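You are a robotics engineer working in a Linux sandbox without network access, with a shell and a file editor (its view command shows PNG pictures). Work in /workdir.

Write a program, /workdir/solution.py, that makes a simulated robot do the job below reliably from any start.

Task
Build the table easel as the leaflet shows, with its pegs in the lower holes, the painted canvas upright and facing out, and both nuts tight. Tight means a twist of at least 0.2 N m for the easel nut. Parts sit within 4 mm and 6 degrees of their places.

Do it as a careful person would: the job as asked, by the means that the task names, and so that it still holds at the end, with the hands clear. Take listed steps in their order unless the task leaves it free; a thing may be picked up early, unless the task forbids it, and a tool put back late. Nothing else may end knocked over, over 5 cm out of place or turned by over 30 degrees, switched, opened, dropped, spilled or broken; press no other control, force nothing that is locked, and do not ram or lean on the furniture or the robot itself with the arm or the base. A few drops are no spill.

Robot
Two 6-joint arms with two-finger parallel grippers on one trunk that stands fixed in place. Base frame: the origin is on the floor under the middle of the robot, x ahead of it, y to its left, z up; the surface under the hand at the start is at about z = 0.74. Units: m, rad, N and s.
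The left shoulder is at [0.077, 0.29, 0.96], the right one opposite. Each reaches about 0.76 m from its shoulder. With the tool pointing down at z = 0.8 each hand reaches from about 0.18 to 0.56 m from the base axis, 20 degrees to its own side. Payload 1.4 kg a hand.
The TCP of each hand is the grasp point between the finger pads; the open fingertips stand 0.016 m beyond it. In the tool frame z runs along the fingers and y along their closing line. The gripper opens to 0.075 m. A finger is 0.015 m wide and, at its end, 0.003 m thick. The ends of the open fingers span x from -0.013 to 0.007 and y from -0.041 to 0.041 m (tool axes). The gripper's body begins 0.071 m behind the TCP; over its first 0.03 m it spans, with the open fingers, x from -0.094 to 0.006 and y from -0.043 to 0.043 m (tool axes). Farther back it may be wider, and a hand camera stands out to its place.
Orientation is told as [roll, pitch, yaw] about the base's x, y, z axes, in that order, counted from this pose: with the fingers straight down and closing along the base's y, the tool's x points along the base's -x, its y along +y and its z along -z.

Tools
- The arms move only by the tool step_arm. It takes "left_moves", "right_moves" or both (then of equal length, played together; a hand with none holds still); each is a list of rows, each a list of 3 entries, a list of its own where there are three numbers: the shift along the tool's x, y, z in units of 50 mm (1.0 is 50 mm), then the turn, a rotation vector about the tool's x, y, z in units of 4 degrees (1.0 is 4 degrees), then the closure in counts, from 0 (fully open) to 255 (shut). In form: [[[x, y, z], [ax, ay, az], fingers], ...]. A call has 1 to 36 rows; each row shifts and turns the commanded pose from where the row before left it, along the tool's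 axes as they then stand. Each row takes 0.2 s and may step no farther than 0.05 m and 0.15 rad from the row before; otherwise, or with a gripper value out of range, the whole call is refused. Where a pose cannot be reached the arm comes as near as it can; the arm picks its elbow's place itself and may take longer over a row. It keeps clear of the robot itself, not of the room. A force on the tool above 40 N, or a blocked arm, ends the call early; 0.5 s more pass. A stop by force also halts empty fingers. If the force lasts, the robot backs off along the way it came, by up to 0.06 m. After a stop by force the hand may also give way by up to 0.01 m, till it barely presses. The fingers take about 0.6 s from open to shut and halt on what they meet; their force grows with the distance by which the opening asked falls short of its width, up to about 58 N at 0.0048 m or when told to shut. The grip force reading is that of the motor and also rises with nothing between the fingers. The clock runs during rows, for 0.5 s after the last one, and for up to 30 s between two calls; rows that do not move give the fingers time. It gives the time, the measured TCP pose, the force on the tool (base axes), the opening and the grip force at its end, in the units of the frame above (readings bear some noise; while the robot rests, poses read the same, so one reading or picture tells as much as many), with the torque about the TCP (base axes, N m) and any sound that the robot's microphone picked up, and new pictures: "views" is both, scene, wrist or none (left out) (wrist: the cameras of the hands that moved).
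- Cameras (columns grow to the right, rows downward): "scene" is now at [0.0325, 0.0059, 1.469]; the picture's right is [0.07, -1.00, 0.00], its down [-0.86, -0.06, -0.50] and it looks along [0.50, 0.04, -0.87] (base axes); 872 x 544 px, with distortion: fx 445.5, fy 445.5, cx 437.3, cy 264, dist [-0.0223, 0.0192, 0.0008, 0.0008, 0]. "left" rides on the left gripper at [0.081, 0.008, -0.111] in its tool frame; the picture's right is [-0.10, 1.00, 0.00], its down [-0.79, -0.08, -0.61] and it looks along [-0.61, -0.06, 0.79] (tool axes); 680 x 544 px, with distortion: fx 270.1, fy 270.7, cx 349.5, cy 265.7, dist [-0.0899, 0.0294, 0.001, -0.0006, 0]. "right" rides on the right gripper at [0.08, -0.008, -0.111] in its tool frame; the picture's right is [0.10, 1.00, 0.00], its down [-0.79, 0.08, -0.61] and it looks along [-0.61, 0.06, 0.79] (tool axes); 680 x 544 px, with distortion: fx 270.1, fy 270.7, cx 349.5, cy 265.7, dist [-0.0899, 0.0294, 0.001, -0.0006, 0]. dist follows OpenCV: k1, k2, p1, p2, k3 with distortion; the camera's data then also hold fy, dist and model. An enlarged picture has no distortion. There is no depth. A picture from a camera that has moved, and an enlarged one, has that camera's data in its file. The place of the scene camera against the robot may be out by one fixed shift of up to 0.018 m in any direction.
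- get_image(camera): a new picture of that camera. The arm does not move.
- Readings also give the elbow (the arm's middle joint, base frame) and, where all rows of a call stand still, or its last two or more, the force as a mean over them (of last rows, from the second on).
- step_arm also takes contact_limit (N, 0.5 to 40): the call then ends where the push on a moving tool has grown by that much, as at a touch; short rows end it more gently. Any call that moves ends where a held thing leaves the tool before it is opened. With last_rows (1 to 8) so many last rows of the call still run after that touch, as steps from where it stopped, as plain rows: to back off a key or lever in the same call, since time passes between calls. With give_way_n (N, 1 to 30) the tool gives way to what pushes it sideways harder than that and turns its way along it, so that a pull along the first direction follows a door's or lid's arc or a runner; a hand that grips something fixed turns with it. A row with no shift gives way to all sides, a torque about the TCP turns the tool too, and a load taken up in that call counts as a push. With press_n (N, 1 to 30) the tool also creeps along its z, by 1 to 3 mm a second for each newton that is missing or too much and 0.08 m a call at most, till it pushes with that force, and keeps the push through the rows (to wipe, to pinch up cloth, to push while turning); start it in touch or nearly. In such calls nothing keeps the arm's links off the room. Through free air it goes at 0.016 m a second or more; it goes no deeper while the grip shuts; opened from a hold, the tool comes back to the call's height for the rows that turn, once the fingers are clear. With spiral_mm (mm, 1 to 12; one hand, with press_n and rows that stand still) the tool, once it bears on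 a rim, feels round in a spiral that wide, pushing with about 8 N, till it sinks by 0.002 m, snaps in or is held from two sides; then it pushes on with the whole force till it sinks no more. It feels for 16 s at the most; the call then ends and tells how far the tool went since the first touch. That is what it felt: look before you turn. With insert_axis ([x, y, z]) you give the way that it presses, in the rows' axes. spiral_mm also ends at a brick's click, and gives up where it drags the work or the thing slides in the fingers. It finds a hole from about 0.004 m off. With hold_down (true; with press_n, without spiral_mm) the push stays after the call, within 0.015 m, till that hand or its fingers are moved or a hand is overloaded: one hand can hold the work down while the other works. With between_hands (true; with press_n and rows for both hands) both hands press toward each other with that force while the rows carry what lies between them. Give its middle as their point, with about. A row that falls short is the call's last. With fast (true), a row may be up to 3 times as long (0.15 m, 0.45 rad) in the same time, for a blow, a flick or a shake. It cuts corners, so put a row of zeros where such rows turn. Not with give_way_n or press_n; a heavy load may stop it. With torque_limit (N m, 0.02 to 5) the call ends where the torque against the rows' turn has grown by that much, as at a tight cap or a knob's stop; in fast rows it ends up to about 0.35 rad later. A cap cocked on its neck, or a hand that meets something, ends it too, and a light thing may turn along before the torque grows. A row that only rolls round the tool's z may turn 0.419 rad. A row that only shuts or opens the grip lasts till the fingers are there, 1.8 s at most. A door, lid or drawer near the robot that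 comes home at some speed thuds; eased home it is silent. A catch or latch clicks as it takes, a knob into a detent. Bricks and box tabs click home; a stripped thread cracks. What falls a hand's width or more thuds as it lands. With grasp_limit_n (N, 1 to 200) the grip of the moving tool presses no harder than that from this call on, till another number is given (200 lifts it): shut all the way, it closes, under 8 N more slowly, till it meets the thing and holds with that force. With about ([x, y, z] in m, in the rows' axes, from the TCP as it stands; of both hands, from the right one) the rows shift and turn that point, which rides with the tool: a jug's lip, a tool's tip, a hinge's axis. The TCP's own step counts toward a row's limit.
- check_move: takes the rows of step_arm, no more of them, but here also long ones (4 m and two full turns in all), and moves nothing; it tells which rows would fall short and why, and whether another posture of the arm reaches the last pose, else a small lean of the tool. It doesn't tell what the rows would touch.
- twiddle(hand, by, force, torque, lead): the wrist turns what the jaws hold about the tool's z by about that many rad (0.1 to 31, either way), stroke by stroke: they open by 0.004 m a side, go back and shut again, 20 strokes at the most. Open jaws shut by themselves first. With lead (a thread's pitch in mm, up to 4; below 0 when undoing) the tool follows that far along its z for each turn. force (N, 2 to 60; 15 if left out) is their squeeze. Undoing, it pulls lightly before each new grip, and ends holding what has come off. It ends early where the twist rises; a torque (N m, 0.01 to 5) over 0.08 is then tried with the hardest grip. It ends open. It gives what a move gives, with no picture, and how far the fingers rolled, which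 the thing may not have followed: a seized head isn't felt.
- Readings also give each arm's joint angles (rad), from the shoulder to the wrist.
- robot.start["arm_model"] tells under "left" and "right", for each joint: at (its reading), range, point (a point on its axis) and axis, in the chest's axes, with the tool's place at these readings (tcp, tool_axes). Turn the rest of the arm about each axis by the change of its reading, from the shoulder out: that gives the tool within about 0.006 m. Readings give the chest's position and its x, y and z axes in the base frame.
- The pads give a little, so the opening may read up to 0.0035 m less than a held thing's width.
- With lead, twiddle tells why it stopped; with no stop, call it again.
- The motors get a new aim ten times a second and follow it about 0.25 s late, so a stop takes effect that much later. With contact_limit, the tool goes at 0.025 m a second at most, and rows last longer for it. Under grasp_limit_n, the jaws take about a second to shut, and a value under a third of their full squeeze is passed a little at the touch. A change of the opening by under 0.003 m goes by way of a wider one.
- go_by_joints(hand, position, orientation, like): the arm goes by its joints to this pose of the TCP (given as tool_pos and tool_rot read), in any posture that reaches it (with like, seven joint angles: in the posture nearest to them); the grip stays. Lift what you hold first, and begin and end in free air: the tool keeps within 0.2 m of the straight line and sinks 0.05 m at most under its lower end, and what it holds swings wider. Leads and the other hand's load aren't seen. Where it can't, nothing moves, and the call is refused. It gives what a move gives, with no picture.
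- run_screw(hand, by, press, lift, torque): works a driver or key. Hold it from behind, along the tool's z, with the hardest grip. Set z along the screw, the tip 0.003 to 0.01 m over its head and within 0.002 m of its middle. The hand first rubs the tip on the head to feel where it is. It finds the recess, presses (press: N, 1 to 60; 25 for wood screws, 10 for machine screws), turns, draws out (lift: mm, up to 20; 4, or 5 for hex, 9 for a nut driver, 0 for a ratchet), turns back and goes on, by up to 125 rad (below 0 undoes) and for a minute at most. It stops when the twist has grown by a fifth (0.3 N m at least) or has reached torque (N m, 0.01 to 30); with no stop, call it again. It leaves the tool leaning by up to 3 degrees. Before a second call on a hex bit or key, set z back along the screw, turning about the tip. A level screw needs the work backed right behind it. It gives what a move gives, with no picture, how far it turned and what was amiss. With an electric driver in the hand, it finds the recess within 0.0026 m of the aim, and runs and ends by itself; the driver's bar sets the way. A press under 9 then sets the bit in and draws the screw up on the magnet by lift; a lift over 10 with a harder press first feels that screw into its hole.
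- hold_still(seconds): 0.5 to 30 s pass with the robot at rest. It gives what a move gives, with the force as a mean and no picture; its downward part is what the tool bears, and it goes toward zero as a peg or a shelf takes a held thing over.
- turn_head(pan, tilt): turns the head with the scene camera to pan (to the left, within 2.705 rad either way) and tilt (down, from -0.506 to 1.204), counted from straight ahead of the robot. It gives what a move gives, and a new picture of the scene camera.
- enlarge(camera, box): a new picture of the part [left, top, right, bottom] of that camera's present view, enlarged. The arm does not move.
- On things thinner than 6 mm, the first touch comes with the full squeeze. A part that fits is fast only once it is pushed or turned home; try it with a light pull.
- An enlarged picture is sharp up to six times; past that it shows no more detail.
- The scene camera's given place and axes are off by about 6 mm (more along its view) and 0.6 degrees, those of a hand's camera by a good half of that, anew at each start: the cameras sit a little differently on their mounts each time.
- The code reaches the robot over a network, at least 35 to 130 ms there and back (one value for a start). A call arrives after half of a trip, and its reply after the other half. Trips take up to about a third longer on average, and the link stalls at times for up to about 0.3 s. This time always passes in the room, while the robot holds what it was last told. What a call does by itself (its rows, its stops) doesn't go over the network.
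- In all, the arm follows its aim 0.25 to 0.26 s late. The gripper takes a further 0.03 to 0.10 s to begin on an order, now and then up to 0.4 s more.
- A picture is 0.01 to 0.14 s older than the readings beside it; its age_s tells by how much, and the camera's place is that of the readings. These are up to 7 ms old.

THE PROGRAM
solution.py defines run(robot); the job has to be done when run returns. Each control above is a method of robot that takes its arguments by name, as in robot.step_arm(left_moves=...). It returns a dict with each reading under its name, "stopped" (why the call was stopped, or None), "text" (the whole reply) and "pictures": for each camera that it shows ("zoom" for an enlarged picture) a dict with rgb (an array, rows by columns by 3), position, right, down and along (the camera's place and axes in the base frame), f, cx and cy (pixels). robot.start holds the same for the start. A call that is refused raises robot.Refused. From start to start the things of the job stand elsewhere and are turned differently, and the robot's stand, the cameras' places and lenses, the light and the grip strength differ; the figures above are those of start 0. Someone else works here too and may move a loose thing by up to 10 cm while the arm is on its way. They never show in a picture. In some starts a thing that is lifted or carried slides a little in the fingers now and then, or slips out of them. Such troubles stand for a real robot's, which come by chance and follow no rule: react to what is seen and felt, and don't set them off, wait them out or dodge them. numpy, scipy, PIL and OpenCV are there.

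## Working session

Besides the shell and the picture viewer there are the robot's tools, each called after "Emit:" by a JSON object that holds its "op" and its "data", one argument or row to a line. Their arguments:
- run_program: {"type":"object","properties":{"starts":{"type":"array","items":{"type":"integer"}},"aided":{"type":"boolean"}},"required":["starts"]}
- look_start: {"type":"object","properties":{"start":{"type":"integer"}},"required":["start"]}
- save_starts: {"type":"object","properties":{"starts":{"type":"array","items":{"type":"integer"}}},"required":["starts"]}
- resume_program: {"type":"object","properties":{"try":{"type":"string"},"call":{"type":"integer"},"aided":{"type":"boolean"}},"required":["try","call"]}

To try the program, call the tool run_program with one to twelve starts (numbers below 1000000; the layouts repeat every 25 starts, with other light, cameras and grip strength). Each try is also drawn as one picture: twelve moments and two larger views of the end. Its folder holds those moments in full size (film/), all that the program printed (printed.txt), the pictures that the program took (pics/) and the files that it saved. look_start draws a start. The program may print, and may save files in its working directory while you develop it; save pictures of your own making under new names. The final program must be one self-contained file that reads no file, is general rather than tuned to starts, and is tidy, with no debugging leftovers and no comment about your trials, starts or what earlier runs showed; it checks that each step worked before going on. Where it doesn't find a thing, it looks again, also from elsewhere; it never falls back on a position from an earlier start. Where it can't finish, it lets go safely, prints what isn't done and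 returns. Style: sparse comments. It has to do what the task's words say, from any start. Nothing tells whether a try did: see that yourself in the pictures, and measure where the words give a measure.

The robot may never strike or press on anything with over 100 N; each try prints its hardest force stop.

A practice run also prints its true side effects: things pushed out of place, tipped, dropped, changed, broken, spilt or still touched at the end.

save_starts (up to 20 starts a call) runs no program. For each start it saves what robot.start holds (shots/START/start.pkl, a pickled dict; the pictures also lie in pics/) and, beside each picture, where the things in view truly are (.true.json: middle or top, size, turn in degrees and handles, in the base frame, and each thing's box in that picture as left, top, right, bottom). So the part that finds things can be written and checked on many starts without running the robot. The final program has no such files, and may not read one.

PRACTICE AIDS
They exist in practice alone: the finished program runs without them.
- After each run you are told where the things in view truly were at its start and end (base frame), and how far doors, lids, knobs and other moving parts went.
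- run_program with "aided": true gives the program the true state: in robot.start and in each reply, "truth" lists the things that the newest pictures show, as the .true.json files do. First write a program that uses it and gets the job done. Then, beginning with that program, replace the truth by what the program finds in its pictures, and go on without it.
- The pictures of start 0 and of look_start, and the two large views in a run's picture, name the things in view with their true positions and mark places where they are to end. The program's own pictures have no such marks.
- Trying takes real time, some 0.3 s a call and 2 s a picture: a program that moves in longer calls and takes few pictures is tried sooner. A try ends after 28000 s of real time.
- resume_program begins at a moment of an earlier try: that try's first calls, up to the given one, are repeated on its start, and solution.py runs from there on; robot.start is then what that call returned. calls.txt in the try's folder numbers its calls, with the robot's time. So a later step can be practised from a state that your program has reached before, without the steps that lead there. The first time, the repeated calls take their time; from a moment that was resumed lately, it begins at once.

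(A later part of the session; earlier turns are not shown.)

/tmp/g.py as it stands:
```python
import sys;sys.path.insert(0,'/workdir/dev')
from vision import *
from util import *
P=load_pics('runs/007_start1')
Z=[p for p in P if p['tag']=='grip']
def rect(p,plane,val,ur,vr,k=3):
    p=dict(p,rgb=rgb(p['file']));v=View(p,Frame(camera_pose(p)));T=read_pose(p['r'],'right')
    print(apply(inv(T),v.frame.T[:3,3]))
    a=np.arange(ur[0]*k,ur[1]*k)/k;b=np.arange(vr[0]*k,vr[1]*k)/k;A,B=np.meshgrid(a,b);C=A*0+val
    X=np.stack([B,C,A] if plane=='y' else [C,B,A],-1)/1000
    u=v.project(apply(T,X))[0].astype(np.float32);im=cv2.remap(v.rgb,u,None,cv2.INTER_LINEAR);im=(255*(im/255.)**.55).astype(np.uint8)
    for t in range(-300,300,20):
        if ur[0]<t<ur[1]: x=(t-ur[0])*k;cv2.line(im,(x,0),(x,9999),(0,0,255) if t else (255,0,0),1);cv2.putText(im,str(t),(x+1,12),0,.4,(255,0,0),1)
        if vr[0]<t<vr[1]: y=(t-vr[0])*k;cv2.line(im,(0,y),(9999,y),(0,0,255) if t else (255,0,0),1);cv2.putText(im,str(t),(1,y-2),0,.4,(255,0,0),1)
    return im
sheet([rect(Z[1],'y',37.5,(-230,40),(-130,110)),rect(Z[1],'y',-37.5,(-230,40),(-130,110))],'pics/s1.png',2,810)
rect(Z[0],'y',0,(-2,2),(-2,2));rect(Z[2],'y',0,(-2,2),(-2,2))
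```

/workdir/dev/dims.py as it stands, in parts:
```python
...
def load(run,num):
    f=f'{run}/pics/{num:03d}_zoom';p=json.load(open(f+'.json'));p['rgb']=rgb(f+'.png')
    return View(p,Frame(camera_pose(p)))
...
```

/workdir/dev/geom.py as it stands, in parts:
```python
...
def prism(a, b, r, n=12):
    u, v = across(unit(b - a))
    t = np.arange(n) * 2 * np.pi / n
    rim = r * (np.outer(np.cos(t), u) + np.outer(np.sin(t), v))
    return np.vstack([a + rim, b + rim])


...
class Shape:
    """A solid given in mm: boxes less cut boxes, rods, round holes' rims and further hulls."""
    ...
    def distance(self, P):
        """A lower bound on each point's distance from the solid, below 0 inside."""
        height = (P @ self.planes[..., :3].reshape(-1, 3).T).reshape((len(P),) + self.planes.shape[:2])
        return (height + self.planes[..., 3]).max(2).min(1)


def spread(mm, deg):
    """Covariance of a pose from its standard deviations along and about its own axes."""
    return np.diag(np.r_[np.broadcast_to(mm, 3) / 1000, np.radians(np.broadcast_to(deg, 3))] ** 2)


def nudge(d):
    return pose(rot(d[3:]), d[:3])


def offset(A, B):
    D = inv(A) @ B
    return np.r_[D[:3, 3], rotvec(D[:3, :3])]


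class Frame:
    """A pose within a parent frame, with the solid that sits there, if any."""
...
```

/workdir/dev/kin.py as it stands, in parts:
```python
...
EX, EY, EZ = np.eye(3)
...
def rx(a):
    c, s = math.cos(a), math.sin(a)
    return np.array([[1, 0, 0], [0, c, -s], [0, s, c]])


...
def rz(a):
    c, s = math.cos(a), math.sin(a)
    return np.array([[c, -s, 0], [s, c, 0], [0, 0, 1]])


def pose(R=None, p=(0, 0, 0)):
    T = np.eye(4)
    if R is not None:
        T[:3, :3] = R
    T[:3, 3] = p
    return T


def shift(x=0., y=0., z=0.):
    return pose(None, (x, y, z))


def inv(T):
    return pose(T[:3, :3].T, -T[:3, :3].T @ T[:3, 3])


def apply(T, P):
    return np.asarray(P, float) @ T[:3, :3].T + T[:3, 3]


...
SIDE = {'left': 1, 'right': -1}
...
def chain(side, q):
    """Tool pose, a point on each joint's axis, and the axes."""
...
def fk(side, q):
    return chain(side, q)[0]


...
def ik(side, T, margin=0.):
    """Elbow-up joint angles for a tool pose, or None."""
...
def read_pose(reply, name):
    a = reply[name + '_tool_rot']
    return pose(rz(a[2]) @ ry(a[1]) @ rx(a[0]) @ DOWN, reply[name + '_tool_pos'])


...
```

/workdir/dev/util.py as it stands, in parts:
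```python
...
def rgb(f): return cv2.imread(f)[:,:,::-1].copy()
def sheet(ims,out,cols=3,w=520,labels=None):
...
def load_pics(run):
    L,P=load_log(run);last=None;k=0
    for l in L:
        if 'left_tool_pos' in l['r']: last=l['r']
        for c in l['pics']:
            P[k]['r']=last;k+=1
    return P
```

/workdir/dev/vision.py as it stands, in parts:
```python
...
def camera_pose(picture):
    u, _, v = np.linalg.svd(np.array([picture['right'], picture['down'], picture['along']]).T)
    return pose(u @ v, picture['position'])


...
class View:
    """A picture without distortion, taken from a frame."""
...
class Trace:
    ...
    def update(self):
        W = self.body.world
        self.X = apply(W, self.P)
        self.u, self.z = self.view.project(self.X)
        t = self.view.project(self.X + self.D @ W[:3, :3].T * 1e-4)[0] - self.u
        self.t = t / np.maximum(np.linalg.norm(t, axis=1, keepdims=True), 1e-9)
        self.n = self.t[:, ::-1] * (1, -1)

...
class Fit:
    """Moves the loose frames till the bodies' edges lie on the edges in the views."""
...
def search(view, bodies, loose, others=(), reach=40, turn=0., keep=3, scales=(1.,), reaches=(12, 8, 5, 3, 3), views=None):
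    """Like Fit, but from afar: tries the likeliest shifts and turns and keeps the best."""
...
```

View /workdir/pics/s1.png

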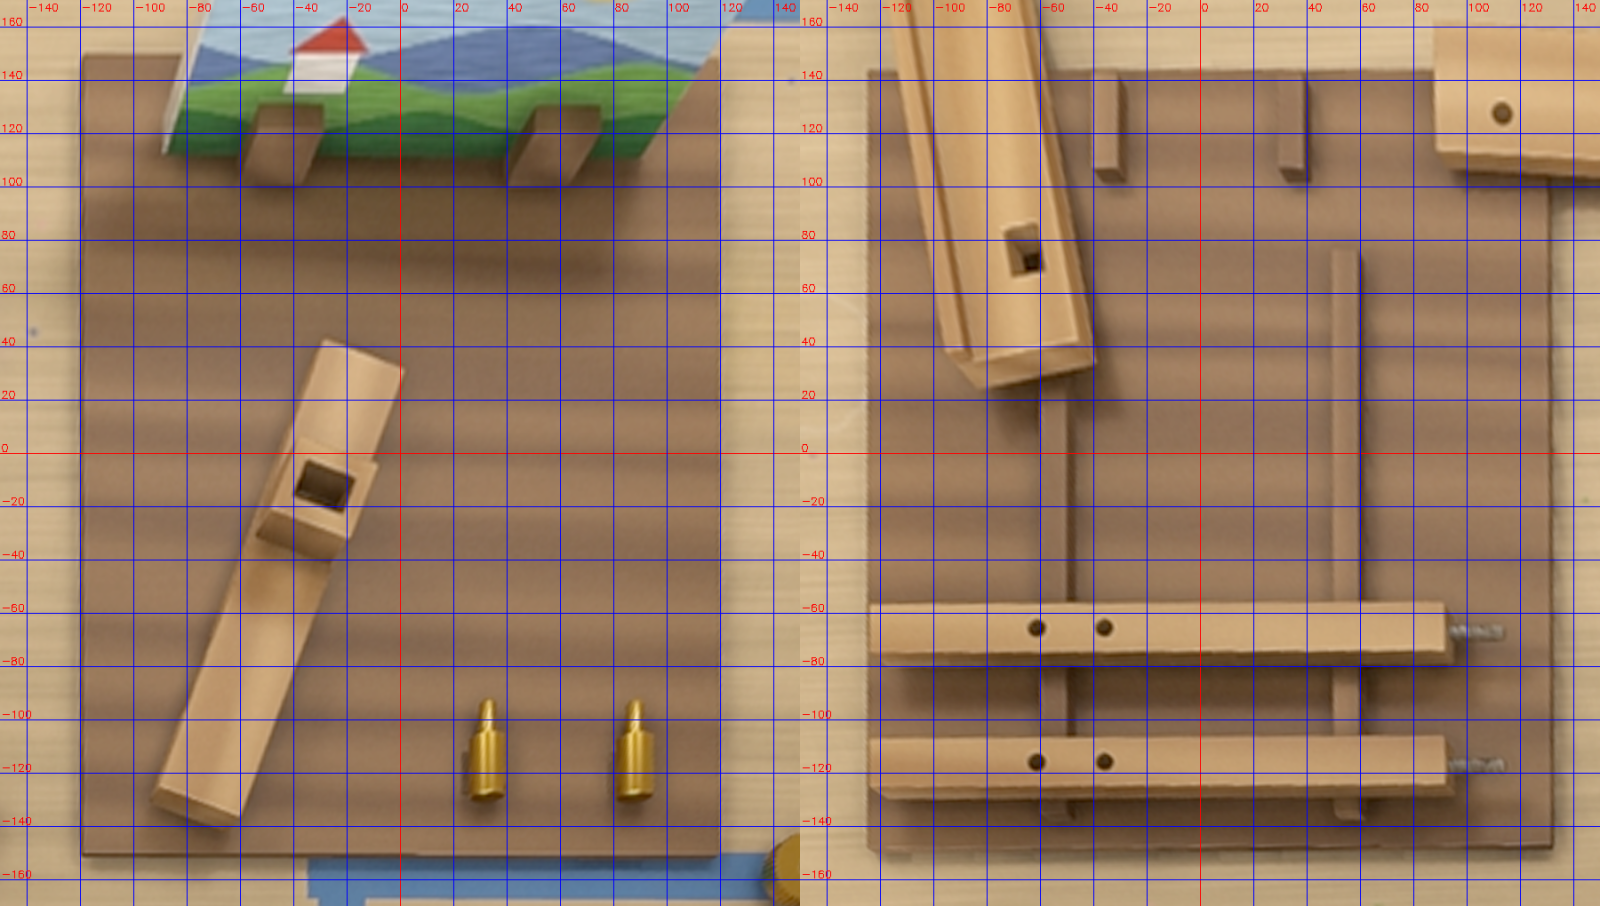

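```bash
cd /workdir; cat > dev/parts.py <<'E'
from geom import *

TABLE = 0.74
LEAN = rx(-math.radians(10))
SOCKET = pose(LEAN, (0, 0, 0.018))

SHAPES = {
    'rail': Shape([(-100, 100, -15, 15, 0, 18)], [(-76.5, -43.5, -15, 15, 9, 18), (43.5, 76.5, -15, 15, 9, 18)]),
    'foot': Shape([(-16, 16, -64, 111, 0, 18)], [(-16, 16, 45.3, 76.3, 0, 9)],
                  parts=[(SOCKET, Shape([(-15, 15, -12.7, 12.7, -6, 32.3)], [(-9.5, 9.5, -6.5, 6.5, -6, 32.3)]))],
                  lines=[((-15, y, 18), (15, y, 18)) for y in (-12.9, 12.9)]),
    'upright': Shape([(-9, 9, -6, 6, 0, 212.3)], rods=[((0, 0, 212.3), (0, 0, 233), 2.8, 1)],
                     rims=[((0, y, z), EY, 3.2) for z in (62, 87) for y in (-6, 6)]),
    'peg': Shape(rods=[((0, -22.2, 0), (0, 0, 0), 6.5, 0, 1), ((0, 0, 0), (0, 12, 0), 3)]),
    'ledge': Shape([(-100, 100, -32.4, 13.6, 0, 12.6), (-100, 100, -32.4, -25.5, 12.6, 20.5)],
                   [(-70, -50, -6.7, 6.7, 0, 12.6), (50, 70, -6.7, 6.7, 0, 12.6)]),
    'canvas': Shape([(-90, 90, -7, 7, 0, 129)]),
    'head': Shape([(-85, 85, -30, 14, 0, 12.5), (-85, 85, -30, -25.5, -8, 0)], rims=[((x, 0, 12.5), EZ, 3.75) for x in (-60, 60)]),
    'nut': Shape(rods=[((0, 0, 4), (0, 0, 14), 13, 0, 1)], rims=[((0, 0, 14), EZ, 3.3)], hulls=[prism(0 * EZ, 4 * EZ, 7)]),
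    'canvas board': Shape([(-120, 120, -150, 150, 0, 6)] + [(x - 11, x + 11, y - 4.5, y + 4.5, 6, 36) for x in (-51, 51) for y in (105.5, 130.5)]),
    'upright board': Shape([(-130, 130, -150, 150, 0, 6)] + [(x - 5, x + 5, -137, 76, 6, 14) for x in (-55, 55)]
                           + [(x - 4.5, x + 4.5, 102, 142, 6, 15) for x in (-35, 35)]),
}
E
cat > dev/truth.py <<'E'
from parts import *
import json
KIND={'easel cross rail':'rail','easel foot':'foot','easel upright':'upright','ledge peg':'peg','easel ledge':'ledge','painted canvas':'canvas','easel head rail':'head','easel nut':'nut','canvas board':'canvas board','upright board':'upright board'}
def true_things(start): return json.load(open(f'/workdir/shots/{start%25}/pics/000_scene.true.json'))['things']
def true_frames(things):
    out=[]
    for t in things:
        k=KIND.get(t['name'])
        if k is None: continue
        S=SHAPES[k];R=rz(math.radians(t['yaw']))
        if k=='upright': R=R@rx(math.pi/2)@rz(math.pi)
        if k=='head' and 8<t['tilt']<13: R=R@rx(-.19)
        f=Frame(pose(R,np.array(t['centre'])-R@S.centre),shape=S,name=k);f.tilt=t['tilt'];out.append(f)
    return out
E
cat > /tmp/c.py <<'E'
import sys;sys.path.insert(0,'/workdir/dev')
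from vision import *
from util import *
from truth import *
np.set_printoptions(precision=2,suppress=True,linewidth=170)
def V(p,fr=None): return View(dict(p,rgb=rgb(p['file'])),fr or Frame(camera_pose(p)))
s=int(sys.argv[1]);P=load_pics(f'runs/007_start{s}');B=true_frames(true_things(s))
head=Frame();Z=[V(p,Frame(camera_pose(p),head)) for p in P if p['tag']=='board']
boards=[b for b in B if 'board' in b.name];flat=[b for b in B if b.tilt in(0,90) or (b.name=='head' and 8<b.tilt<13)]
head.T=shift(*Z[0].frame.T[:3,3])
for v in Z: v.frame.T=inv(head.T)@v.frame.T
F=search(Z[2],flat,{head:spread(10,.6)},B,reach=40,turn=.02,views=Z);print('scene',F.quality,offset(shift(*P[0]['position']),head.T)*[1e3,1e3,1e3,57,57,57])
pri={b:b.T.copy() for b in flat}
cov={b:spread((1,1,.5),(.5,.5,.7)) if b.name not in('upright','peg') else spread(1,.7) for b in flat}
F=Fit(Z,flat,{head:spread(10,.6),**cov},B,priors=pri,reaches=(5,4,3));print(F.quality)
C=[p for p in P if p['tag'] in('cal','rev')];W=[]
for p in C:
    v=V(p);F=search(v,flat,{v.frame:spread(10,3)},B,reach=40,turn=.1,keep=4);p['q']=F.quality;p['n']=sum(F.count.values());p['v']=v
good=[p for p in C if p['q']>.6 and p['n']>100]
print(len(C),len(good))
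F=Fit(Z+[p['v'] for p in good],flat,{head:spread(10,.6),**cov,**{p['v'].frame:spread(10,3) for p in good}},B,priors=pri,reaches=(4,3,3),spacing=9);print(F.quality)
out=[]
for p in good:
    f=p['v'].frame;G=Fit([p['v']],flat,{f:spread(10,3)},B,reaches=(3,2),spacing=5)
    out.append(dict(side=p['cam'],tag=p['tag'],r=p['r'],cmd=p['cmd'][p['cam']],read=camera_pose(p),true=f.T,H=G.H,q=G.quality))
pickle.dump(out,open(f'/tmp/cal{s}.pkl','wb'))
for o in out[:8]+out[-6:]: print(o['side'],o['tag'],round(o['q'],2),offset(o['read'],o['true'])*[1e3,1e3,1e3,57,57,57],np.sqrt(np.diag(np.linalg.inv(o['H'])))*[1e3,1e3,1e3,57,57,57])
E
time (python /tmp/c.py 1 & python /tmp/c.py 2 | head -3; wait); python /tmp/c.py 5 | head -4
```

```text
scene 0.9105429178343968 [-15.94  -2.75   5.31  -0.12   0.15   0.26]
0.9204475169760139
52 49
0.8083618117190442
left cal 0.81 [10.35  0.49 -0.62  1.44 -1.15  4.17] [0.39 0.39 0.14 0.05 0.05 0.03]
left cal 0.71 [ 9.18  0.99  0.13  1.17 -0.76  4.32] [0.25 0.33 0.11 0.04 0.04 0.03]
left cal 0.83 [ 8.14  3.24 -1.22  1.78 -2.23  3.16] [0.19 0.15 0.13 0.02 0.03 0.02]
left cal 0.85 [ 5.69  1.49 -0.52  1.59 -1.45  3.59] [0.15 0.16 0.1  0.04 0.02 0.02]
left cal 0.77 [ 7.46 -7.01  2.83 -1.45 -0.59  3.69] [0.21 0.3  0.16 0.05 0.04 0.01]
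left cal 0.8 [ 7.4  -4.52  2.63 -1.08 -0.27  3.86] [0.14 0.19 0.08 0.03 0.02 0.01]
left cal 0.85 [ 6.42 -1.37 -1.14  0.38 -0.88  4.01] [0.17 0.25 0.12 0.04 0.02 0.01]
left cal 0.78 [10.74  2.18 -2.37  1.92 -1.79  3.21] [0.36 0.28 0.12 0.03 0.05 0.03]
right cal 0.73 [ 2.22 -2.77 -6.61 -1.31 -0.21 -0.81] [0.28 0.22 0.23 0.04 0.04 0.02]
right cal 0.68 [-4.43  0.07 -9.36 -0.21  1.73 -0.31] [0.33 0.31 0.19 0.04 0.05 0.02]
right cal 0.85 [ 0.68 -2.41 -8.12 -1.09  0.7   0.12] [0.2  0.24 0.14 0.04 0.04 0.02]
right cal 0.77 [-2.06  0.16 -6.07 -0.86  1.09 -1.05] [0.18 0.21 0.1  0.03 0.02 0.01]
right rev 0.83 [-0.14 -2.89 -8.13 -0.97  1.19 -1.07] [0.16 0.18 0.08 0.03 0.02 0.01]
right rev 0.84 [-1.05 -1.99 -8.27 -1.37  0.89 -0.95] [0.15 0.18 0.07 0.03 0.02 0.01]
scene 0.9125880806998902 [-4.02 -1.9  -4.06 -0.09  0.04 -0.56]
0.9295787682533352
52 44
scene 0.9134573757179454 [-6.51  1.52  5.05 -0.63  0.26 -0.01]
0.9252068066487134
52 48
0.8207386234905629
real	1m8.936s
user	2m3.726s
sys	0m1.271s
```

```bash
cd /workdir; cat > /tmp/d.py <<'E'
import sys,pickle;sys.path.insert(0,'/workdir/dev')
from geom import *
from scipy.optimize import least_squares
np.set_printoptions(precision=2,suppress=True,linewidth=190)
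U=np.array([1e3]*3+[57.3]*3)
def torque(s,q):
    T,P,A=chain(s,q);C=[(P[1]+P[2])/2,(P[2]+P[3])/2,P[3],P[4],apply(T,(-.04,0,-.1))];m=[1.47,.98,.47,.4,.75];first=[1,2,3,4,5]
    return np.array([sum(mm*A[j]@np.cross(c-P[j],(0,0,-9.81)) for c,mm,f in zip(C,m,first) if j<=f) for j in range(6)])
D={}
for st in (1,2,5):
    for o in pickle.load(open(f'/tmp/cal{st}.pkl','rb')):
        h=o['side'];s=SIDE[h];T=read_pose(o['r'],h);q=ik(s,T,-1);o.update(q=q,s=s,mount=inv(T)@o['read'],tau=torque(s,q),lag=o['cmd']-q)
        D.setdefault((st,h),[]).append(o)
def run(terms,show=False):
    print(terms)
    for key,O in D.items():
        def res(x):
            dq,m,c,b,base,g=x.reshape(6,6);R=[]
            for o in O:
                q=o['q']+dq+('c' in terms)*c*o['tau']+('b' in terms)*b*np.tanh(o['tau']/.05)+('g' in terms)*g*np.tanh(o['lag']/.003)
                T=nudge(base*('B' in terms))
                T=shift(.3,0,.85)@T@shift(-.3,0,-.85)@fk(o['s'],q)@o['mount']@nudge(m)
                R.append(offset(T,o['true'])*U/[.5,.5,.5,.1,.1,.1])
            return np.r_[np.ravel(R),dq/.05,m*U/[4,4,4,.4,.4,.4],c/.05,b/.02,base*U/[3,3,3,.3,.3,.3],g/.02]
        r=least_squares(res,np.zeros(36),loss='soft_l1',x_scale=.01);R=r.fun[:-36].reshape(-1,6)*[.5,.5,.5,.1,.1,.1]
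        x=r.x.reshape(6,6);print(key,'res',np.median(abs(R),0)*1.48,'dq',x[0]*1e3,'m',x[1]*U)
        if show: print('      c',x[2]*1e3,'b',x[3]*1e3,'g',x[5]*1e3,'B',x[4]*U)
run('');run('cB',1);run('cbgB',1)
print(np.array([o['tau'] for o in O[:8]]))
E
python /tmp/d.py
```

```text
(1, 'left') res [2.23 1.62 1.   0.15 0.2  0.19] dq [-12.53  11.84 -18.26  27.06  37.38 -49.63] m [ 1.89 -3.1   1.49 -0.33 -0.24 -0.09]
(1, 'right') res [1.44 1.85 1.78 0.45 0.2  0.23] dq [  5.09 -18.16  36.76 -37.77   1.01  11.53] m [ 1.09  2.75 -8.17 -0.    0.09  0.02]
(2, 'left') res [3.99 4.57 1.73 0.09 0.2  0.15] dq [ -10.39  -52.79   88.92 -112.16   12.9     9.97] m [-0.89  1.91 -6.09 -0.35  0.14  0.09]
(2, 'right') res [5.19 6.14 1.42 0.27 0.33 0.42] dq [   9.5   -54.02   97.65 -120.11    0.29  -99.7 ] m [-6.17  4.2  -6.2  -0.51 -0.06  0.13]
(5, 'left') res [3.83 3.36 0.7  0.17 0.19 0.23] dq [-12.67  33.68 -49.86  66.71  54.7   17.14] m [0.71 1.26 4.2  0.07 0.24 0.1 ]
(5, 'right') res [1.69 1.04 1.34 0.27 0.22 0.2 ] dq [ 21.16  -2.42  13.51 -24.16 -42.28  32.41] m [ 1.12  3.14 -4.68 -0.45  0.16  0.05]
cB
(1, 'left') res [0.48 0.49 0.51 0.11 0.15 0.11] dq [ -8.87  -2.75   2.68  19.43  34.98 -53.2 ] m [ 2.22 -3.11 -0.41 -0.17 -0.21 -0.17]
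      c [ 0.    0.75  0.84 13.12 27.47 16.65] b [0. 0. 0. 0. 0. 0.] g [0. 0. 0. 0. 0. 0.] B [ 7.44 -4.06  1.9  -0.12 -0.81 -0.05]
(1, 'right') res [0.57 0.61 0.47 0.1  0.09 0.11] dq [ -0.85   7.11  16.69 -32.72  12.48  15.66] m [ 1.23  1.12 -6.08  0.21  0.02 -0.04]
      c [-0.    0.37 -0.34  9.18 23.39  9.99] b [-0.  0.  0.  0. -0. -0.] g [0. 0. 0. 0. 0. 0.] B [-2.04 -0.81  4.53 -0.25 -1.15 -0.06]
(2, 'left') res [0.66 0.73 0.42 0.08 0.14 0.14] dq [ -7.56 -14.86   6.99 -62.04  13.73   5.81] m [ 0.38 -1.26  3.19 -0.27  0.18  0.12]
      c [  0.     0.79  -1.86  10.26  14.55 -10.18] b [-0. -0.  0.  0.  0. -0.] g [0. 0. 0. 0. 0. 0.] B [-16.01   2.8   -0.2   -0.25  -0.27   0.07]
(2, 'right') res [0.58 0.44 0.49 0.08 0.13 0.12] dq [ -7.56   6.01   9.8  -81.92  16.57 -87.7 ] m [-4.43  0.22  1.02 -0.08 -0.13  0.04]
      c [ 0.    0.83 -2.03 12.58 23.49 49.98] b [ 0.  0.  0.  0. -0.  0.] g [0. 0. 0. 0. 0. 0.] B [-17.82  -3.82   1.62  -0.49  -1.04  -0.06]
(5, 'left') res [0.48 0.52 0.6  0.09 0.09 0.18] dq [-12.11  -2.03  -3.86  45.75  54.57  17.86] m [ 0.6   1.62 -0.39  0.2   0.22  0.11]
      c [-0.    0.97  2.46 11.   13.36 30.39] b [0. 0. 0. 0. 0. 0.] g [0. 0. 0. 0. 0. 0.] B [14.39 -4.91  2.06 -0.21 -0.76 -0.06]
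(5, 'right') res [0.52 0.68 0.56 0.12 0.1  0.1 ] dq [ 13.01   1.24  14.73 -24.96 -37.21  40.97] m [ 0.79  2.58 -2.53 -0.26  0.06 -0.02]
      c [ 0.    0.48 -0.36 10.87 23.1  -7.31] b [-0. -0.  0.  0.  0. -0.] g [0. 0. 0. 0. 0. 0.] B [-0.23  3.3   4.31  0.11 -0.7  -0.1 ]
cbgB
(1, 'left') res [0.28 0.26 0.29 0.04 0.04 0.04] dq [ -7.73   0.15   2.61  16.82  34.5  -53.53] m [ 2.26 -3.   -0.76 -0.17 -0.22 -0.17]
      c [ 0.    0.74  0.85  5.49 12.17  0.74] b [0.   0.02 0.42 2.13 1.2  2.23] g [-2.57 -1.04 -0.12 -0.19 -1.11 -1.11] B [ 7.02 -3.95  2.43 -0.09 -0.84 -0.05]
(1, 'right') res [0.51 0.4  0.27 0.05 0.05 0.07] dq [ -0.49   7.38   7.27 -32.29  11.89  16.16] m [ 1.25  0.95 -6.06  0.21  0.01 -0.05]
      c [-0.    0.51  0.56  2.9   5.89 -1.02] b [-0.    1.17  1.15  1.88  1.89 -2.78] g [-2.03 -0.55 -0.12 -0.58 -0.63 -2.18] B [-2.78 -1.01  4.84 -0.21 -1.1  -0.07]
(2, 'left') res [0.65 0.39 0.19 0.05 0.11 0.05] dq [ -6.46  -8.75   0.85 -62.    13.98   5.18] m [ 0.52 -1.15  2.6  -0.25  0.16  0.11]
      c [-0.    0.73 -1.43  6.28 -5.11  1.17] b [-0.   -1.38  0.14  1.35  1.94  2.67] g [-3.2  -0.55 -0.5  -0.97 -1.58 -1.02] B [-16.51   2.74  -0.14  -0.27  -0.32   0.07]
(2, 'right') res [0.46 0.62 0.31 0.07 0.12 0.08] dq [ -6.97   7.08   4.56 -84.03  15.8  -88.02] m [-4.4  -0.18  1.33 -0.04 -0.16  0.03]
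      c [ 0.    0.85 -1.13 10.06 12.95  1.77] b [-0.    1.12  0.73  1.35  0.21  5.4 ] g [-1.88 -0.36 -0.55 -0.1  -1.33 -1.47] B [-17.95  -3.99   3.07  -0.44  -1.11  -0.06]
(5, 'left') res [0.47 0.41 0.37 0.06 0.05 0.07] dq [-11.49   2.24  -4.31  42.22  53.88  17.7 ] m [ 0.67  2.04 -0.89  0.2   0.22  0.12]
      c [ 0.    0.74  2.88  2.23 -7.02  0.77] b [-0.    0.36 -0.69  2.34  1.74  2.36] g [-2.57 -0.9  -0.49 -0.51 -1.86 -1.2 ] B [13.81 -4.66  2.38 -0.17 -0.77 -0.06]
(5, 'right') res [0.35 0.41 0.43 0.05 0.04 0.06] dq [ 13.83   3.29   7.51 -25.34 -37.81  41.64] m [ 0.78  2.52 -2.46 -0.26  0.06 -0.03]
      c [-0.    0.65  0.13  3.25 12.67 -1.78] b [ 0.    0.53  1.19  2.4   0.76 -5.91] g [-2.41 -0.65  0.02 -0.62 -0.97 -1.84] B [-0.99  3.06  5.1   0.17 -0.7  -0.14]Traceback (most recent call last):
  File "/tmp/d.py", line 29, in <module>
    print(np.array([o['tau'] for o in O[:8]]))
                                      ^
NameError: name 'O' is not defined. Did you mean: 'o'?
```

```bash
cd /workdir
cat >> /tmp/g.py <<'E'
print([read_pose(z['r'],'right')[:3,:3].round(1) for z in Z])
sheet([rect(Z[2],'x',0,(-230,40),(-110,110)),rect(Z[3],'x',0,(-230,40),(-110,110)),rect(Z[0],'y',0,(-290,40),(-150,110)),rgb(Z[3]['file'])],'pics/s1.png',2,810)
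E
python /tmp/g.py >/dev/null; python - <<'E'
import sys;sys.path.insert(0,'dev')
from truth import *
for s in range(12):
    T={t['name']:t for t in true_things(s)}
    a,b,c=T['upright board'],T['canvas board'],T['painted canvas']
    print(s,a['centre'][:2],a['yaw'],b['centre'][:2],b['yaw'],'gap',round(a['centre'][1]-.13,3),round(b['centre'][1]+.12,3),'canvas',c['centre'])
E
```

```text
0 [0.474, 0.364] -89.0 [0.491, -0.211] -91.0 gap 0.234 -0.091 canvas [0.609, -0.213, 0.81]
1 [0.48, 0.325] -90.0 [0.457, -0.245] -89.0 gap 0.195 -0.125 canvas [0.575, -0.243, 0.81]
2 [0.483, 0.297] -86.0 [0.472, -0.259] -87.0 gap 0.167 -0.139 canvas [0.589, -0.253, 0.81]
3 [0.491, 0.373] -89.0 [0.48, -0.195] -90.0 gap 0.243 -0.075 canvas [0.598, -0.195, 0.81]
4 [0.401, 0.331] -91.0 [0.428, -0.251] -95.0 gap 0.201 -0.131 canvas [0.546, -0.261, 0.81]
5 [0.453, 0.303] -92.0 [0.43, -0.245] -90.0 gap 0.173 -0.125 canvas [0.548, -0.245, 0.81]Traceback (most recent call last):
  File "<stdin>", line 5, in <module>
KeyError: 'canvas board'
```

View /workdir/pics/s1.png

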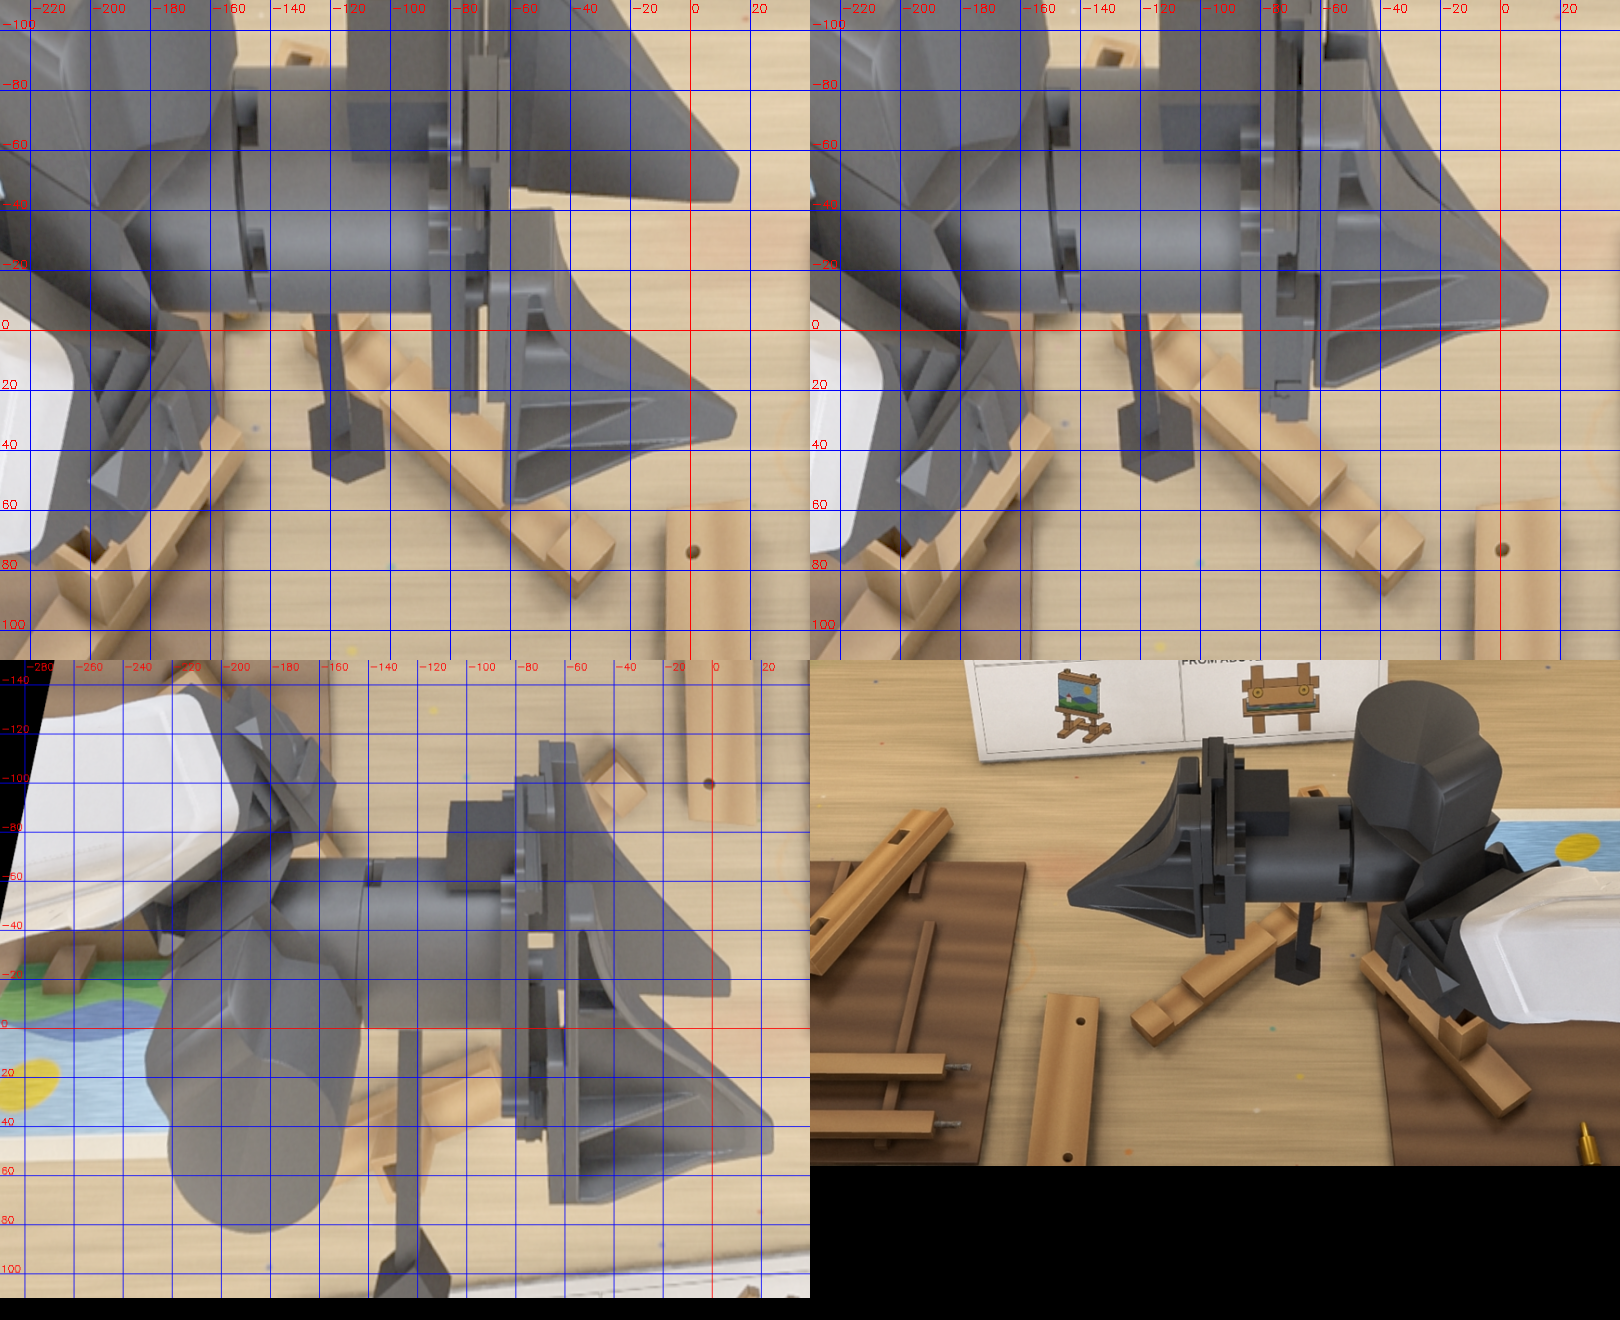

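```bash
cd /workdir; cat > dev/body.py <<'E'
from parts import *


def finger_balls():
    balls = []
    for z in (14.4, 10, 5, 0, -6, -13, -21, -30, -41, -54):
        r = 1.6 + (14.4 - z) * 0.13
        near = np.interp(z, (-50, 16), (12, 4)) - r
        far = np.interp(z, (-54, -36, 16), (-96, -62, -10)) + r * 1.3
        balls += [(x, r, z, r) for x in np.linspace(near, far, 2 + int((near - far) / max(6, 1.6 * r)))]
    return np.array(balls) / 1000


FINGER = finger_balls()
PALM = np.array([(x, y, -77, 12) for x in np.linspace(-85, -2, 6) for y in np.linspace(-38, 38, 6)]
                + [(-82, 0, -98, 19), (-44, 0, -108, 33), (-44, 0, -136, 33), (-44, 0, -166, 36)]
                + [(x, 0, -119, 8) for x in range(-5, 70, 11)] + [(82, y, -113, 17) for y in (-7, 7)]) / 1000


def hand_balls(opening):
    one = FINGER + (0, opening / 2, 0, 0)
    return np.vstack([one, one * (1, -1, 1, 1), PALM])


def link_balls(side, q):
    _, P, A = chain(side, q)
    motor = P[4] + 0.062 * A[4]
    links = [(P[0] - 0.04 * EZ, P[1], 2, 0.055), (P[1], P[2], 6, 0.046), (P[2], P[3], 7, 0.046), (P[3], motor, 3, 0.04)]
    return np.vstack([np.c_[np.linspace(a, b, n), np.full(n, r)] for a, b, n, r in links])


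def moved(T, balls):
    return np.c_[apply(T, balls[:, :3]), balls[:, 3]]


def clearance(balls, solids, limit=0.05):
    """The least distance from the balls to the table and to the solids, given as (pose, shape)."""
    least = min(limit, (balls[:, 2] - balls[:, 3]).min() - TABLE)
    for T, shape in solids:
        P = (balls[:, :3] - T[:3, 3]) @ T[:3, :3]
        box = np.linalg.norm(np.maximum(np.maximum(shape.low - P, P - shape.high), 0), axis=1) - balls[:, 3]
        near = box < max(least, 1e-9)
        if near.any():
            least = min(least, np.maximum(shape.distance(P[near]) - balls[near, 3], np.where(box[near] > 0, box[near], -1)).min())
    return least
E
cat > /tmp/s.py <<'E'
import sys;sys.path.insert(0,'/workdir/dev')
from body import *
D=math.radians
def mm(x=0,y=0,z=0): return shift(x/1e3,y/1e3,z/1e3)
FOOT=[mm(x,-60.8) for x in(-60,60)];UP=[f@SOCKET for f in FOOT];MID=mm(0,-60.8)@SOCKET
def easel(E,upto):
    S=[(E,SHAPES['rail'])]+[(E@f,SHAPES['foot']) for f in FOOT]
    if upto>=3:S+=[(E@u,SHAPES['upright']) for u in UP]
    if upto>=4:S+=[(E@u@mm(0,-6,62),SHAPES['peg']) for u in UP]
    if upto>=5:S+=[(E@MID@mm(z=68.5),SHAPES['ledge'])]
    if upto>=6:S+=[(E@MID@mm(0,-13,81.1),SHAPES['canvas'])]
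    if upto>=7:S+=[(E@MID@mm(z=212.3),SHAPES['head'])]
    return S
def grasp(p,close,down,a,depth=9):
    R=np.array([np.cross(close,down),close,down]).T@ry(D(a));return pose(R,np.array(p)/1e3-R@(-.003,0,depth/1e3))
def marg(s,T):
    q=ik(s,T)
    if q is None: return None,-1
    return q,min((q-LOW).min(),(HIGH-q).min(),(q[2]+1.33)*.5)
def test(s,Ts,w,S):
    m=1;Q=[]
    for T in Ts:
        q,k=marg(s,T);m=min(m,k);Q.append(q)
        if m<0: return -1
    for T,q in zip(Ts,Q):
        if clearance(np.vstack([moved(T,hand_balls(w)),link_balls(s,q)]),S)<0.003: return -1
    return m
def best(c):
    c=max(c,key=lambda x:x[0],default=(-1,));return '   -      ' if c[0]<0 else f'{c[0]:.2f}{c[1]:6s}'
L={1:'L',-1:'R'}
def study(edge,yc,psi):
    R=rz(D(psi));P=apply(pose(R),np.array([[x,y,0] for x in(-76,76) for y in(-115,40)])/1e3)
    E=pose(R,(edge-P[:,0].min(),yc-(P[:,1].min()+P[:,1].max())/2,TABLE));out=[]
    B=[(pose(rz(D(-90)),(edge+.19,yc+.285,TABLE)),SHAPES['upright board']),(pose(rz(D(-90)),(edge+.19,yc-.275,TABLE)),SHAPES['canvas board'])]
    for k in(0,1):
        S=easel(E,2)+B+([] if k==0 else [])
        out.append(best([(test(1,[E@UP[k]@mm(z=dz)@grasp((0,0,z),c*EX,d*EY,a,6) for dz in(0,45)],.03,S),f'{a},{z}') for z in(100,140) for c in(1,-1) for d in(1,-1) for a in(-30,-15,0,15,30)]))
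    for k in(0,1):
        S=easel(E,3)+B
        out.append(best([(test(-1,[E@UP[k]@mm(0,-6+dy,62)@pose(ry(D(r)))@grasp((0,-16,0),-EX,-EZ,a,10) for dy in(-3,-25)],.02,S),f'{a},{r}') for a in(-25,-35,-45) for r in range(-80,81,20)]))
    S=easel(E,4)+B
    out.append(best([(test(s,[E@MID@mm(z=z)@grasp((x,-9.4,7),c*EY,-EZ,a) for z in(68.5,150,245)],.058,S),f'{L[s]}{a},{x}') for s in(1,-1) for x in(-88,88) for c in(1,-1) for a in(-50,-45,-40,40,45,50)]))
    S=easel(E,5)+B
    out.append(best([(test(-1,[E@MID@mm(0,-16-dz/4,81+dz)@grasp((x,0,120),c*EY,-EZ,a) for dz in(0,25)],.024,S),f'{a},{x}') for x in(-84,-30,0,30,84) for c in(1,-1) for a in range(-60,61,15)]))
    S=easel(E,6)+B
    out.append(best([(test(s,[E@MID@mm(z=z)@grasp((x,-8,7),c*EY,-EZ,a) for z in(212,245)],.056,S),f'{L[s]}{a},{x}') for s in(1,-1) for x in(-30,0,30) for c in(1,-1) for a in(-45,-30,-15,0,15,30,45)]))
    S=easel(E,7)+B
    for k in(0,1):
        c=[]
        for s in(1,-1):
            for a in(-45,-30,-15,0,15,30):
                ok=[test(s,[E@UP[k]@mm(z=225)@pose(rz(D(t)))@grasp((0,0,10),EY,-EZ,a)],.036,S)>.05 for t in range(0,360,10)]*2
                n=max(len(r) for r in ''.join('x' if o else ' ' for o in ok).split(' '));c.append(((n-1)/10-abs(a)/1e3,f'{L[s]}{a}'))
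        out.append(best(c))
    print(f'{psi:4d}',' '.join(out),flush=True)
print('psi  up0 up1 peg0 peg1 ledge canvas head nut0 nut1')
for edge,yc in ((float(sys.argv[1]),.04),):
    for psi in range(-180,180,22):study(edge,yc,psi)
E
time (python /tmp/s.py .38 > /tmp/o1 & python /tmp/s.py .28 >/tmp/o2; wait); cat /tmp/o1 /tmp/o2
```

```text
psi  up0 up1 peg0 peg1 ledge canvas head nut0 nut1
-180 0.4715,140 0.7730,140    -          -       0.72R-50,88 0.74-60,84 0.61R-45,30    -       0.00R0    
-158 0.7215,140 0.8730,100    -          -       0.81R-50,88 0.89-60,84 0.62R-45,30    -          -      
-136 0.9015,100 0.8630,100 0.18-45,40 0.24-35,40 0.77R-50,88 0.90-60,84 0.56R-45,30    -          -      
-114 0.8630,100 0.9015,140 0.58-45,40 0.71-35,40 0.62R-50,88 0.80-60,84 0.41R-45,30    -          -      
 -92 0.8830,100 0.7915,140 0.83-45,40 0.80-35,40 0.22R-50,88 0.52-60,84 0.18L45,0     -          -      
 -70 0.8130,100 0.5215,140 0.85-45,60 0.87-45,40 0.58L-50,-88    -       0.45L-45,-30    -          -      
 -48 0.5730,100    -       0.75-45,40 0.80-45,-60 0.74L-45,-88    -       0.62L-45,-30    -          -      
 -26    -          -       0.89-45,-40 0.82-45,-40 0.69L-45,-88    -       0.72L-45,-30    -          -      
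  -4 0.3830,100 0.3530,100 0.78-35,-40 0.82-45,-40 0.77L-45,-88 0.55-60,-84 0.75L-45,-30 0.50L0        -      
  18 0.7430,140 0.6030,100 0.59-35,-40 0.48-45,-40 0.70L-50,-88 0.86-60,-84 0.63L-45,-30 0.50L0        -      
  40 0.7230,140 0.9130,140 0.14-25,-80 0.02-45,-40 0.79R-50,-88 0.88-60,-84 0.59R-45,-30 0.30L0        -      
  62 0.8030,140 0.7530,140    -          -       0.78R-50,-88 0.89-60,-84 0.61R-45,-30 0.10L0     0.20L0    
  84 0.8130,100 0.6430,140    -          -       0.68R-50,-88 0.69-60,-84 0.57R-45,-30 0.00R0     0.70L0    
 106 0.4930,100 0.5930,100    -          -       0.78L-50,88 0.2445,-84 0.68L-45,30    -       0.50L0    
 128 0.16-30,100 0.3230,100    -          -       0.78L-45,88    -       0.72L-45,30    -       0.00L0    
 150    -       0.07-30,100    -          -       0.70L-45,88 0.0945,84  0.70L-45,30    -          -      
 172 0.3815,100 0.6930,100    -          -       0.74L-50,88 0.64-60,84 0.62L-45,30    -       0.00R0    
psi  up0 up1 peg0 peg1 ledge canvas head nut0 nut1
-180 0.7530,100 0.7430,140    -          -       0.74R-50,88 0.76-45,84 0.73R-45,30    -       2.30R0    
-158 0.8830,100 0.7030,140    -          -       0.68R-45,88 0.89-45,84 0.78R-45,30    -       0.50R0    
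-136 0.8530,140 0.7530,140    -       0.09-45,0  0.59R-45,88 0.91-45,84 0.76R-45,30    -          -      
-114 0.7130,140 0.8930,140 0.41-45,40 0.58-45,0  0.70R-45,88 0.84-45,84 0.69R-45,30    -          -      
 -92 0.6830,140 0.8330,100 0.75-45,40 0.92-45,0  0.54R-50,88 0.58-45,84 0.53R-45,30    -          -      
 -70 0.7330,140 0.6430,100 0.77-45,0  0.84-45,0  0.60L-45,-88 0.12-45,-30 0.71L-45,-30    -          -      
 -48 0.46-30,100 0.16-30,100 0.88-45,0  0.90-45,0  0.43L-45,-88    -       0.83L-45,-30    -          -      
 -26 0.34-30,100 0.04-30,100 0.89-35,-40 0.82-45,0  0.39L-45,-88    -       0.89L-45,-30 2.30L0        -      
  -4 0.4430,100 0.3830,100 0.83-45,0  0.72-45,0  0.57L-45,-88 0.45-45,30 0.88L-45,-30 2.30L0     0.20L0    
  18 0.3830,140 0.6530,100 0.83-45,0  0.58-45,-40 0.74R-50,-88 0.78-45,-84 0.73L-45,30 2.30L0     0.60L0    
  40 0.3930,140 0.5530,140 0.26-45,0  0.14-45,-40 0.61R-45,-88 0.89-45,-84 0.74R-45,-30 2.30L0     2.30L0    
  62 0.5330,140 0.3830,140    -          -       0.62R-45,-88 0.90-45,-84 0.79R-45,-30 2.30L0     2.30L0    
  84 0.6230,100 0.3630,140    -          -       0.77R-45,-88 0.85-45,-84 0.78R-45,-30 2.30R0     2.40L0    
 106 0.3730,100 0.4130,100    -          -       0.57L-45,88 0.59-45,30 0.87L-45,30 2.30R0     2.30L0    
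 128 0.07-30,100 0.37-30,100    -          -       0.41L-45,88 0.21-45,30 0.88L-45,30 0.60R0     2.30L0    
 150 0.14-30,100 0.44-30,100    -          -       0.41L-45,88 0.37-45,-30 0.84L-45,30 0.30R0     0.70R0    
 172 0.6830,100 0.7430,140    -          -       0.57R-50,88 0.62-45,-30 0.70L-45,0 0.00R0     2.40R0    
real	0m6.731s
user	0m10.325s
sys	0m0.182s
```

```bash
cd /workdir; python - <<'E'
s=open('/tmp/s.py').read()
s=s.replace("grasp((0,0,10),EY,-EZ,a)],.036","grasp((0,0,3.5+7*abs(math.sin(D(a)))+4*math.cos(D(a))),EY,-EZ,a,12)],.036").replace("range(-180,180,22)","list(range(-150,-60,15))+[0,15,30]")
s=s.replace("for a in(-45,-30,-15,0,15,30):\n","for a in(-45,-35,-25,-15,0,15,25,35):\n").replace("((n-1)/10-abs(a)/1e3,","(min(n-1,12)/10-abs(a)/1e3,")
open('/tmp/s.py','w').write(s)
E
time (python /tmp/s.py .38 > /tmp/o1 & python /tmp/s.py .30 >/tmp/o2; wait); cat /tmp/o1 /tmp/o2
python - <<'E'
import sys;sys.path.insert(0,'/workdir/dev')
from truth import *
for s in range(6,12):
    T={t['name']:t for t in true_things(s)}
    print(s,[(k,T[k]['centre'][:2],T[k]['yaw']) for k in('upright board','canvas board','painted canvas') if k in T],len(true_things(s)))
E
```

```text
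psi  up0 up1 peg0 peg1 ledge canvas head nut0 nut1
-150 0.8215,100 0.8730,100    -       0.10-25,80 0.81R-50,88 0.87-60,84 0.61R-45,30 0.65L-45   1.17R-35  
-135 0.9015,100 0.8630,100 0.20-45,40 0.26-35,40 0.76R-50,88 0.91-60,84 0.55R-45,30 0.76L-45   1.17R-35  
-120 0.8515,140 0.8715,140 0.48-45,40 0.59-35,40 0.67R-50,88 0.85-60,84 0.46R-45,30 0.85L-45   1.06R-45  
-105 0.8930,100 0.9115,100 0.72-45,40 0.79-35,40 0.52R-50,88 0.66-60,84 0.32R-45,30 0.95L-45   0.95R-45  
 -90 0.8730,100 0.7515,140 0.84-45,40 0.81-35,40 0.14R-50,88 0.51-60,84 0.19L45,-30 1.06L-45   1.06R-45  
 -75 0.8430,100 0.5715,140 0.83-45,40 0.88-45,40 0.44L-50,-88    -       0.39L-45,-30 1.16L-45   0.76L-45  
   0 0.4330,100 0.3830,100 0.75-45,0  0.79-45,-40 0.81L-45,-88 0.59-60,-84 0.75L-45,-30 1.19L-15   1.17L-35  
  15 0.6930,100 0.5630,100 0.66-35,-40 0.53-45,-40 0.73L-50,-88 0.84-60,-84 0.65L-45,-30 1.19L-15   1.17L-35  
  30 0.7230,140 0.7930,100 0.31-45,0  0.24-45,-40 0.76R-50,-88 0.91-60,-84 0.55R-45,-30 1.19L-15   1.18L-25  
psi  up0 up1 peg0 peg1 ledge canvas head nut0 nut1
-150 0.8730,100 0.7730,140    -          -       0.67R-45,88 0.89-45,84 0.76R-45,30 1.06L-45   1.19R-15  
-135 0.8830,140 0.8130,140 0.03-45,40 0.16-45,0  0.66R-45,88 0.88-45,84 0.73R-45,30 1.06L-45   1.18R-25  
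-120 0.8130,140 0.8930,140 0.34-45,40 0.50-45,0  0.73R-45,88 0.83-45,84 0.67R-45,30 1.16L-45   1.18R-25  
-105 0.7430,140 0.8930,100 0.59-45,40 0.81-45,0  0.73R-50,88 0.75-45,84 0.59R-45,30 1.16L-45   1.17R-35  
 -90 0.7330,140 0.8130,100 0.81-45,40 0.91-45,0  0.44R-50,88 0.53-60,84 0.44R-45,0 1.17L-35   1.17R-35  
 -75 0.8030,140 0.6730,100 0.79-45,40 0.90-45,0  0.57L-50,-88 0.2060,84  0.62L-45,0 1.17L-35   1.06L-45  
   0 0.4930,100 0.4130,100 0.92-45,0  0.80-45,-40 0.65L-45,-88 0.51-60,-84 0.85L-45,-30 1.20L0     1.19L-15  
  15 0.4630,140 0.6030,100 0.82-45,0  0.61-45,-40 0.72R-50,-88 0.74-45,-84 0.74L-45,0 1.20L0     1.19L-15  
  30 0.4330,140 0.7330,140 0.48-45,0  0.32-45,-40 0.72R-45,-88 0.84-45,-84 0.68R-45,-30 1.20L0     1.19L-15  
6 [('upright board', [0.542, 0.208], -93.0), ('painted canvas', [0.648, -0.345], -90.0)] 14
7 [('upright board', [0.48, 0.275], -90.0), ('canvas board', [0.496, -0.288], -91.0), ('painted canvas', [0.614, -0.29], -91.0)] 14
8 [('upright board', [0.48, 0.279], -87.0), ('canvas board', [0.48, -0.295], -90.0), ('painted canvas', [0.598, -0.295], -90.0)] 14
9 [('upright board', [0.509, 0.221], -94.0), ('canvas board', [0.53, -0.345], -90.0), ('painted canvas', [0.648, -0.345], -90.0)] 14
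10 [('upright board', [0.568, 0.299], -88.0), ('painted canvas', [0.698, -0.245], -90.0)] 14
11 [('upright board', [0.573, 0.355], -85.0), ('painted canvas', [0.698, -0.195], -90.0)] 13
real	0m3.059s
user	0m5.373s
sys	0m0.079s
```

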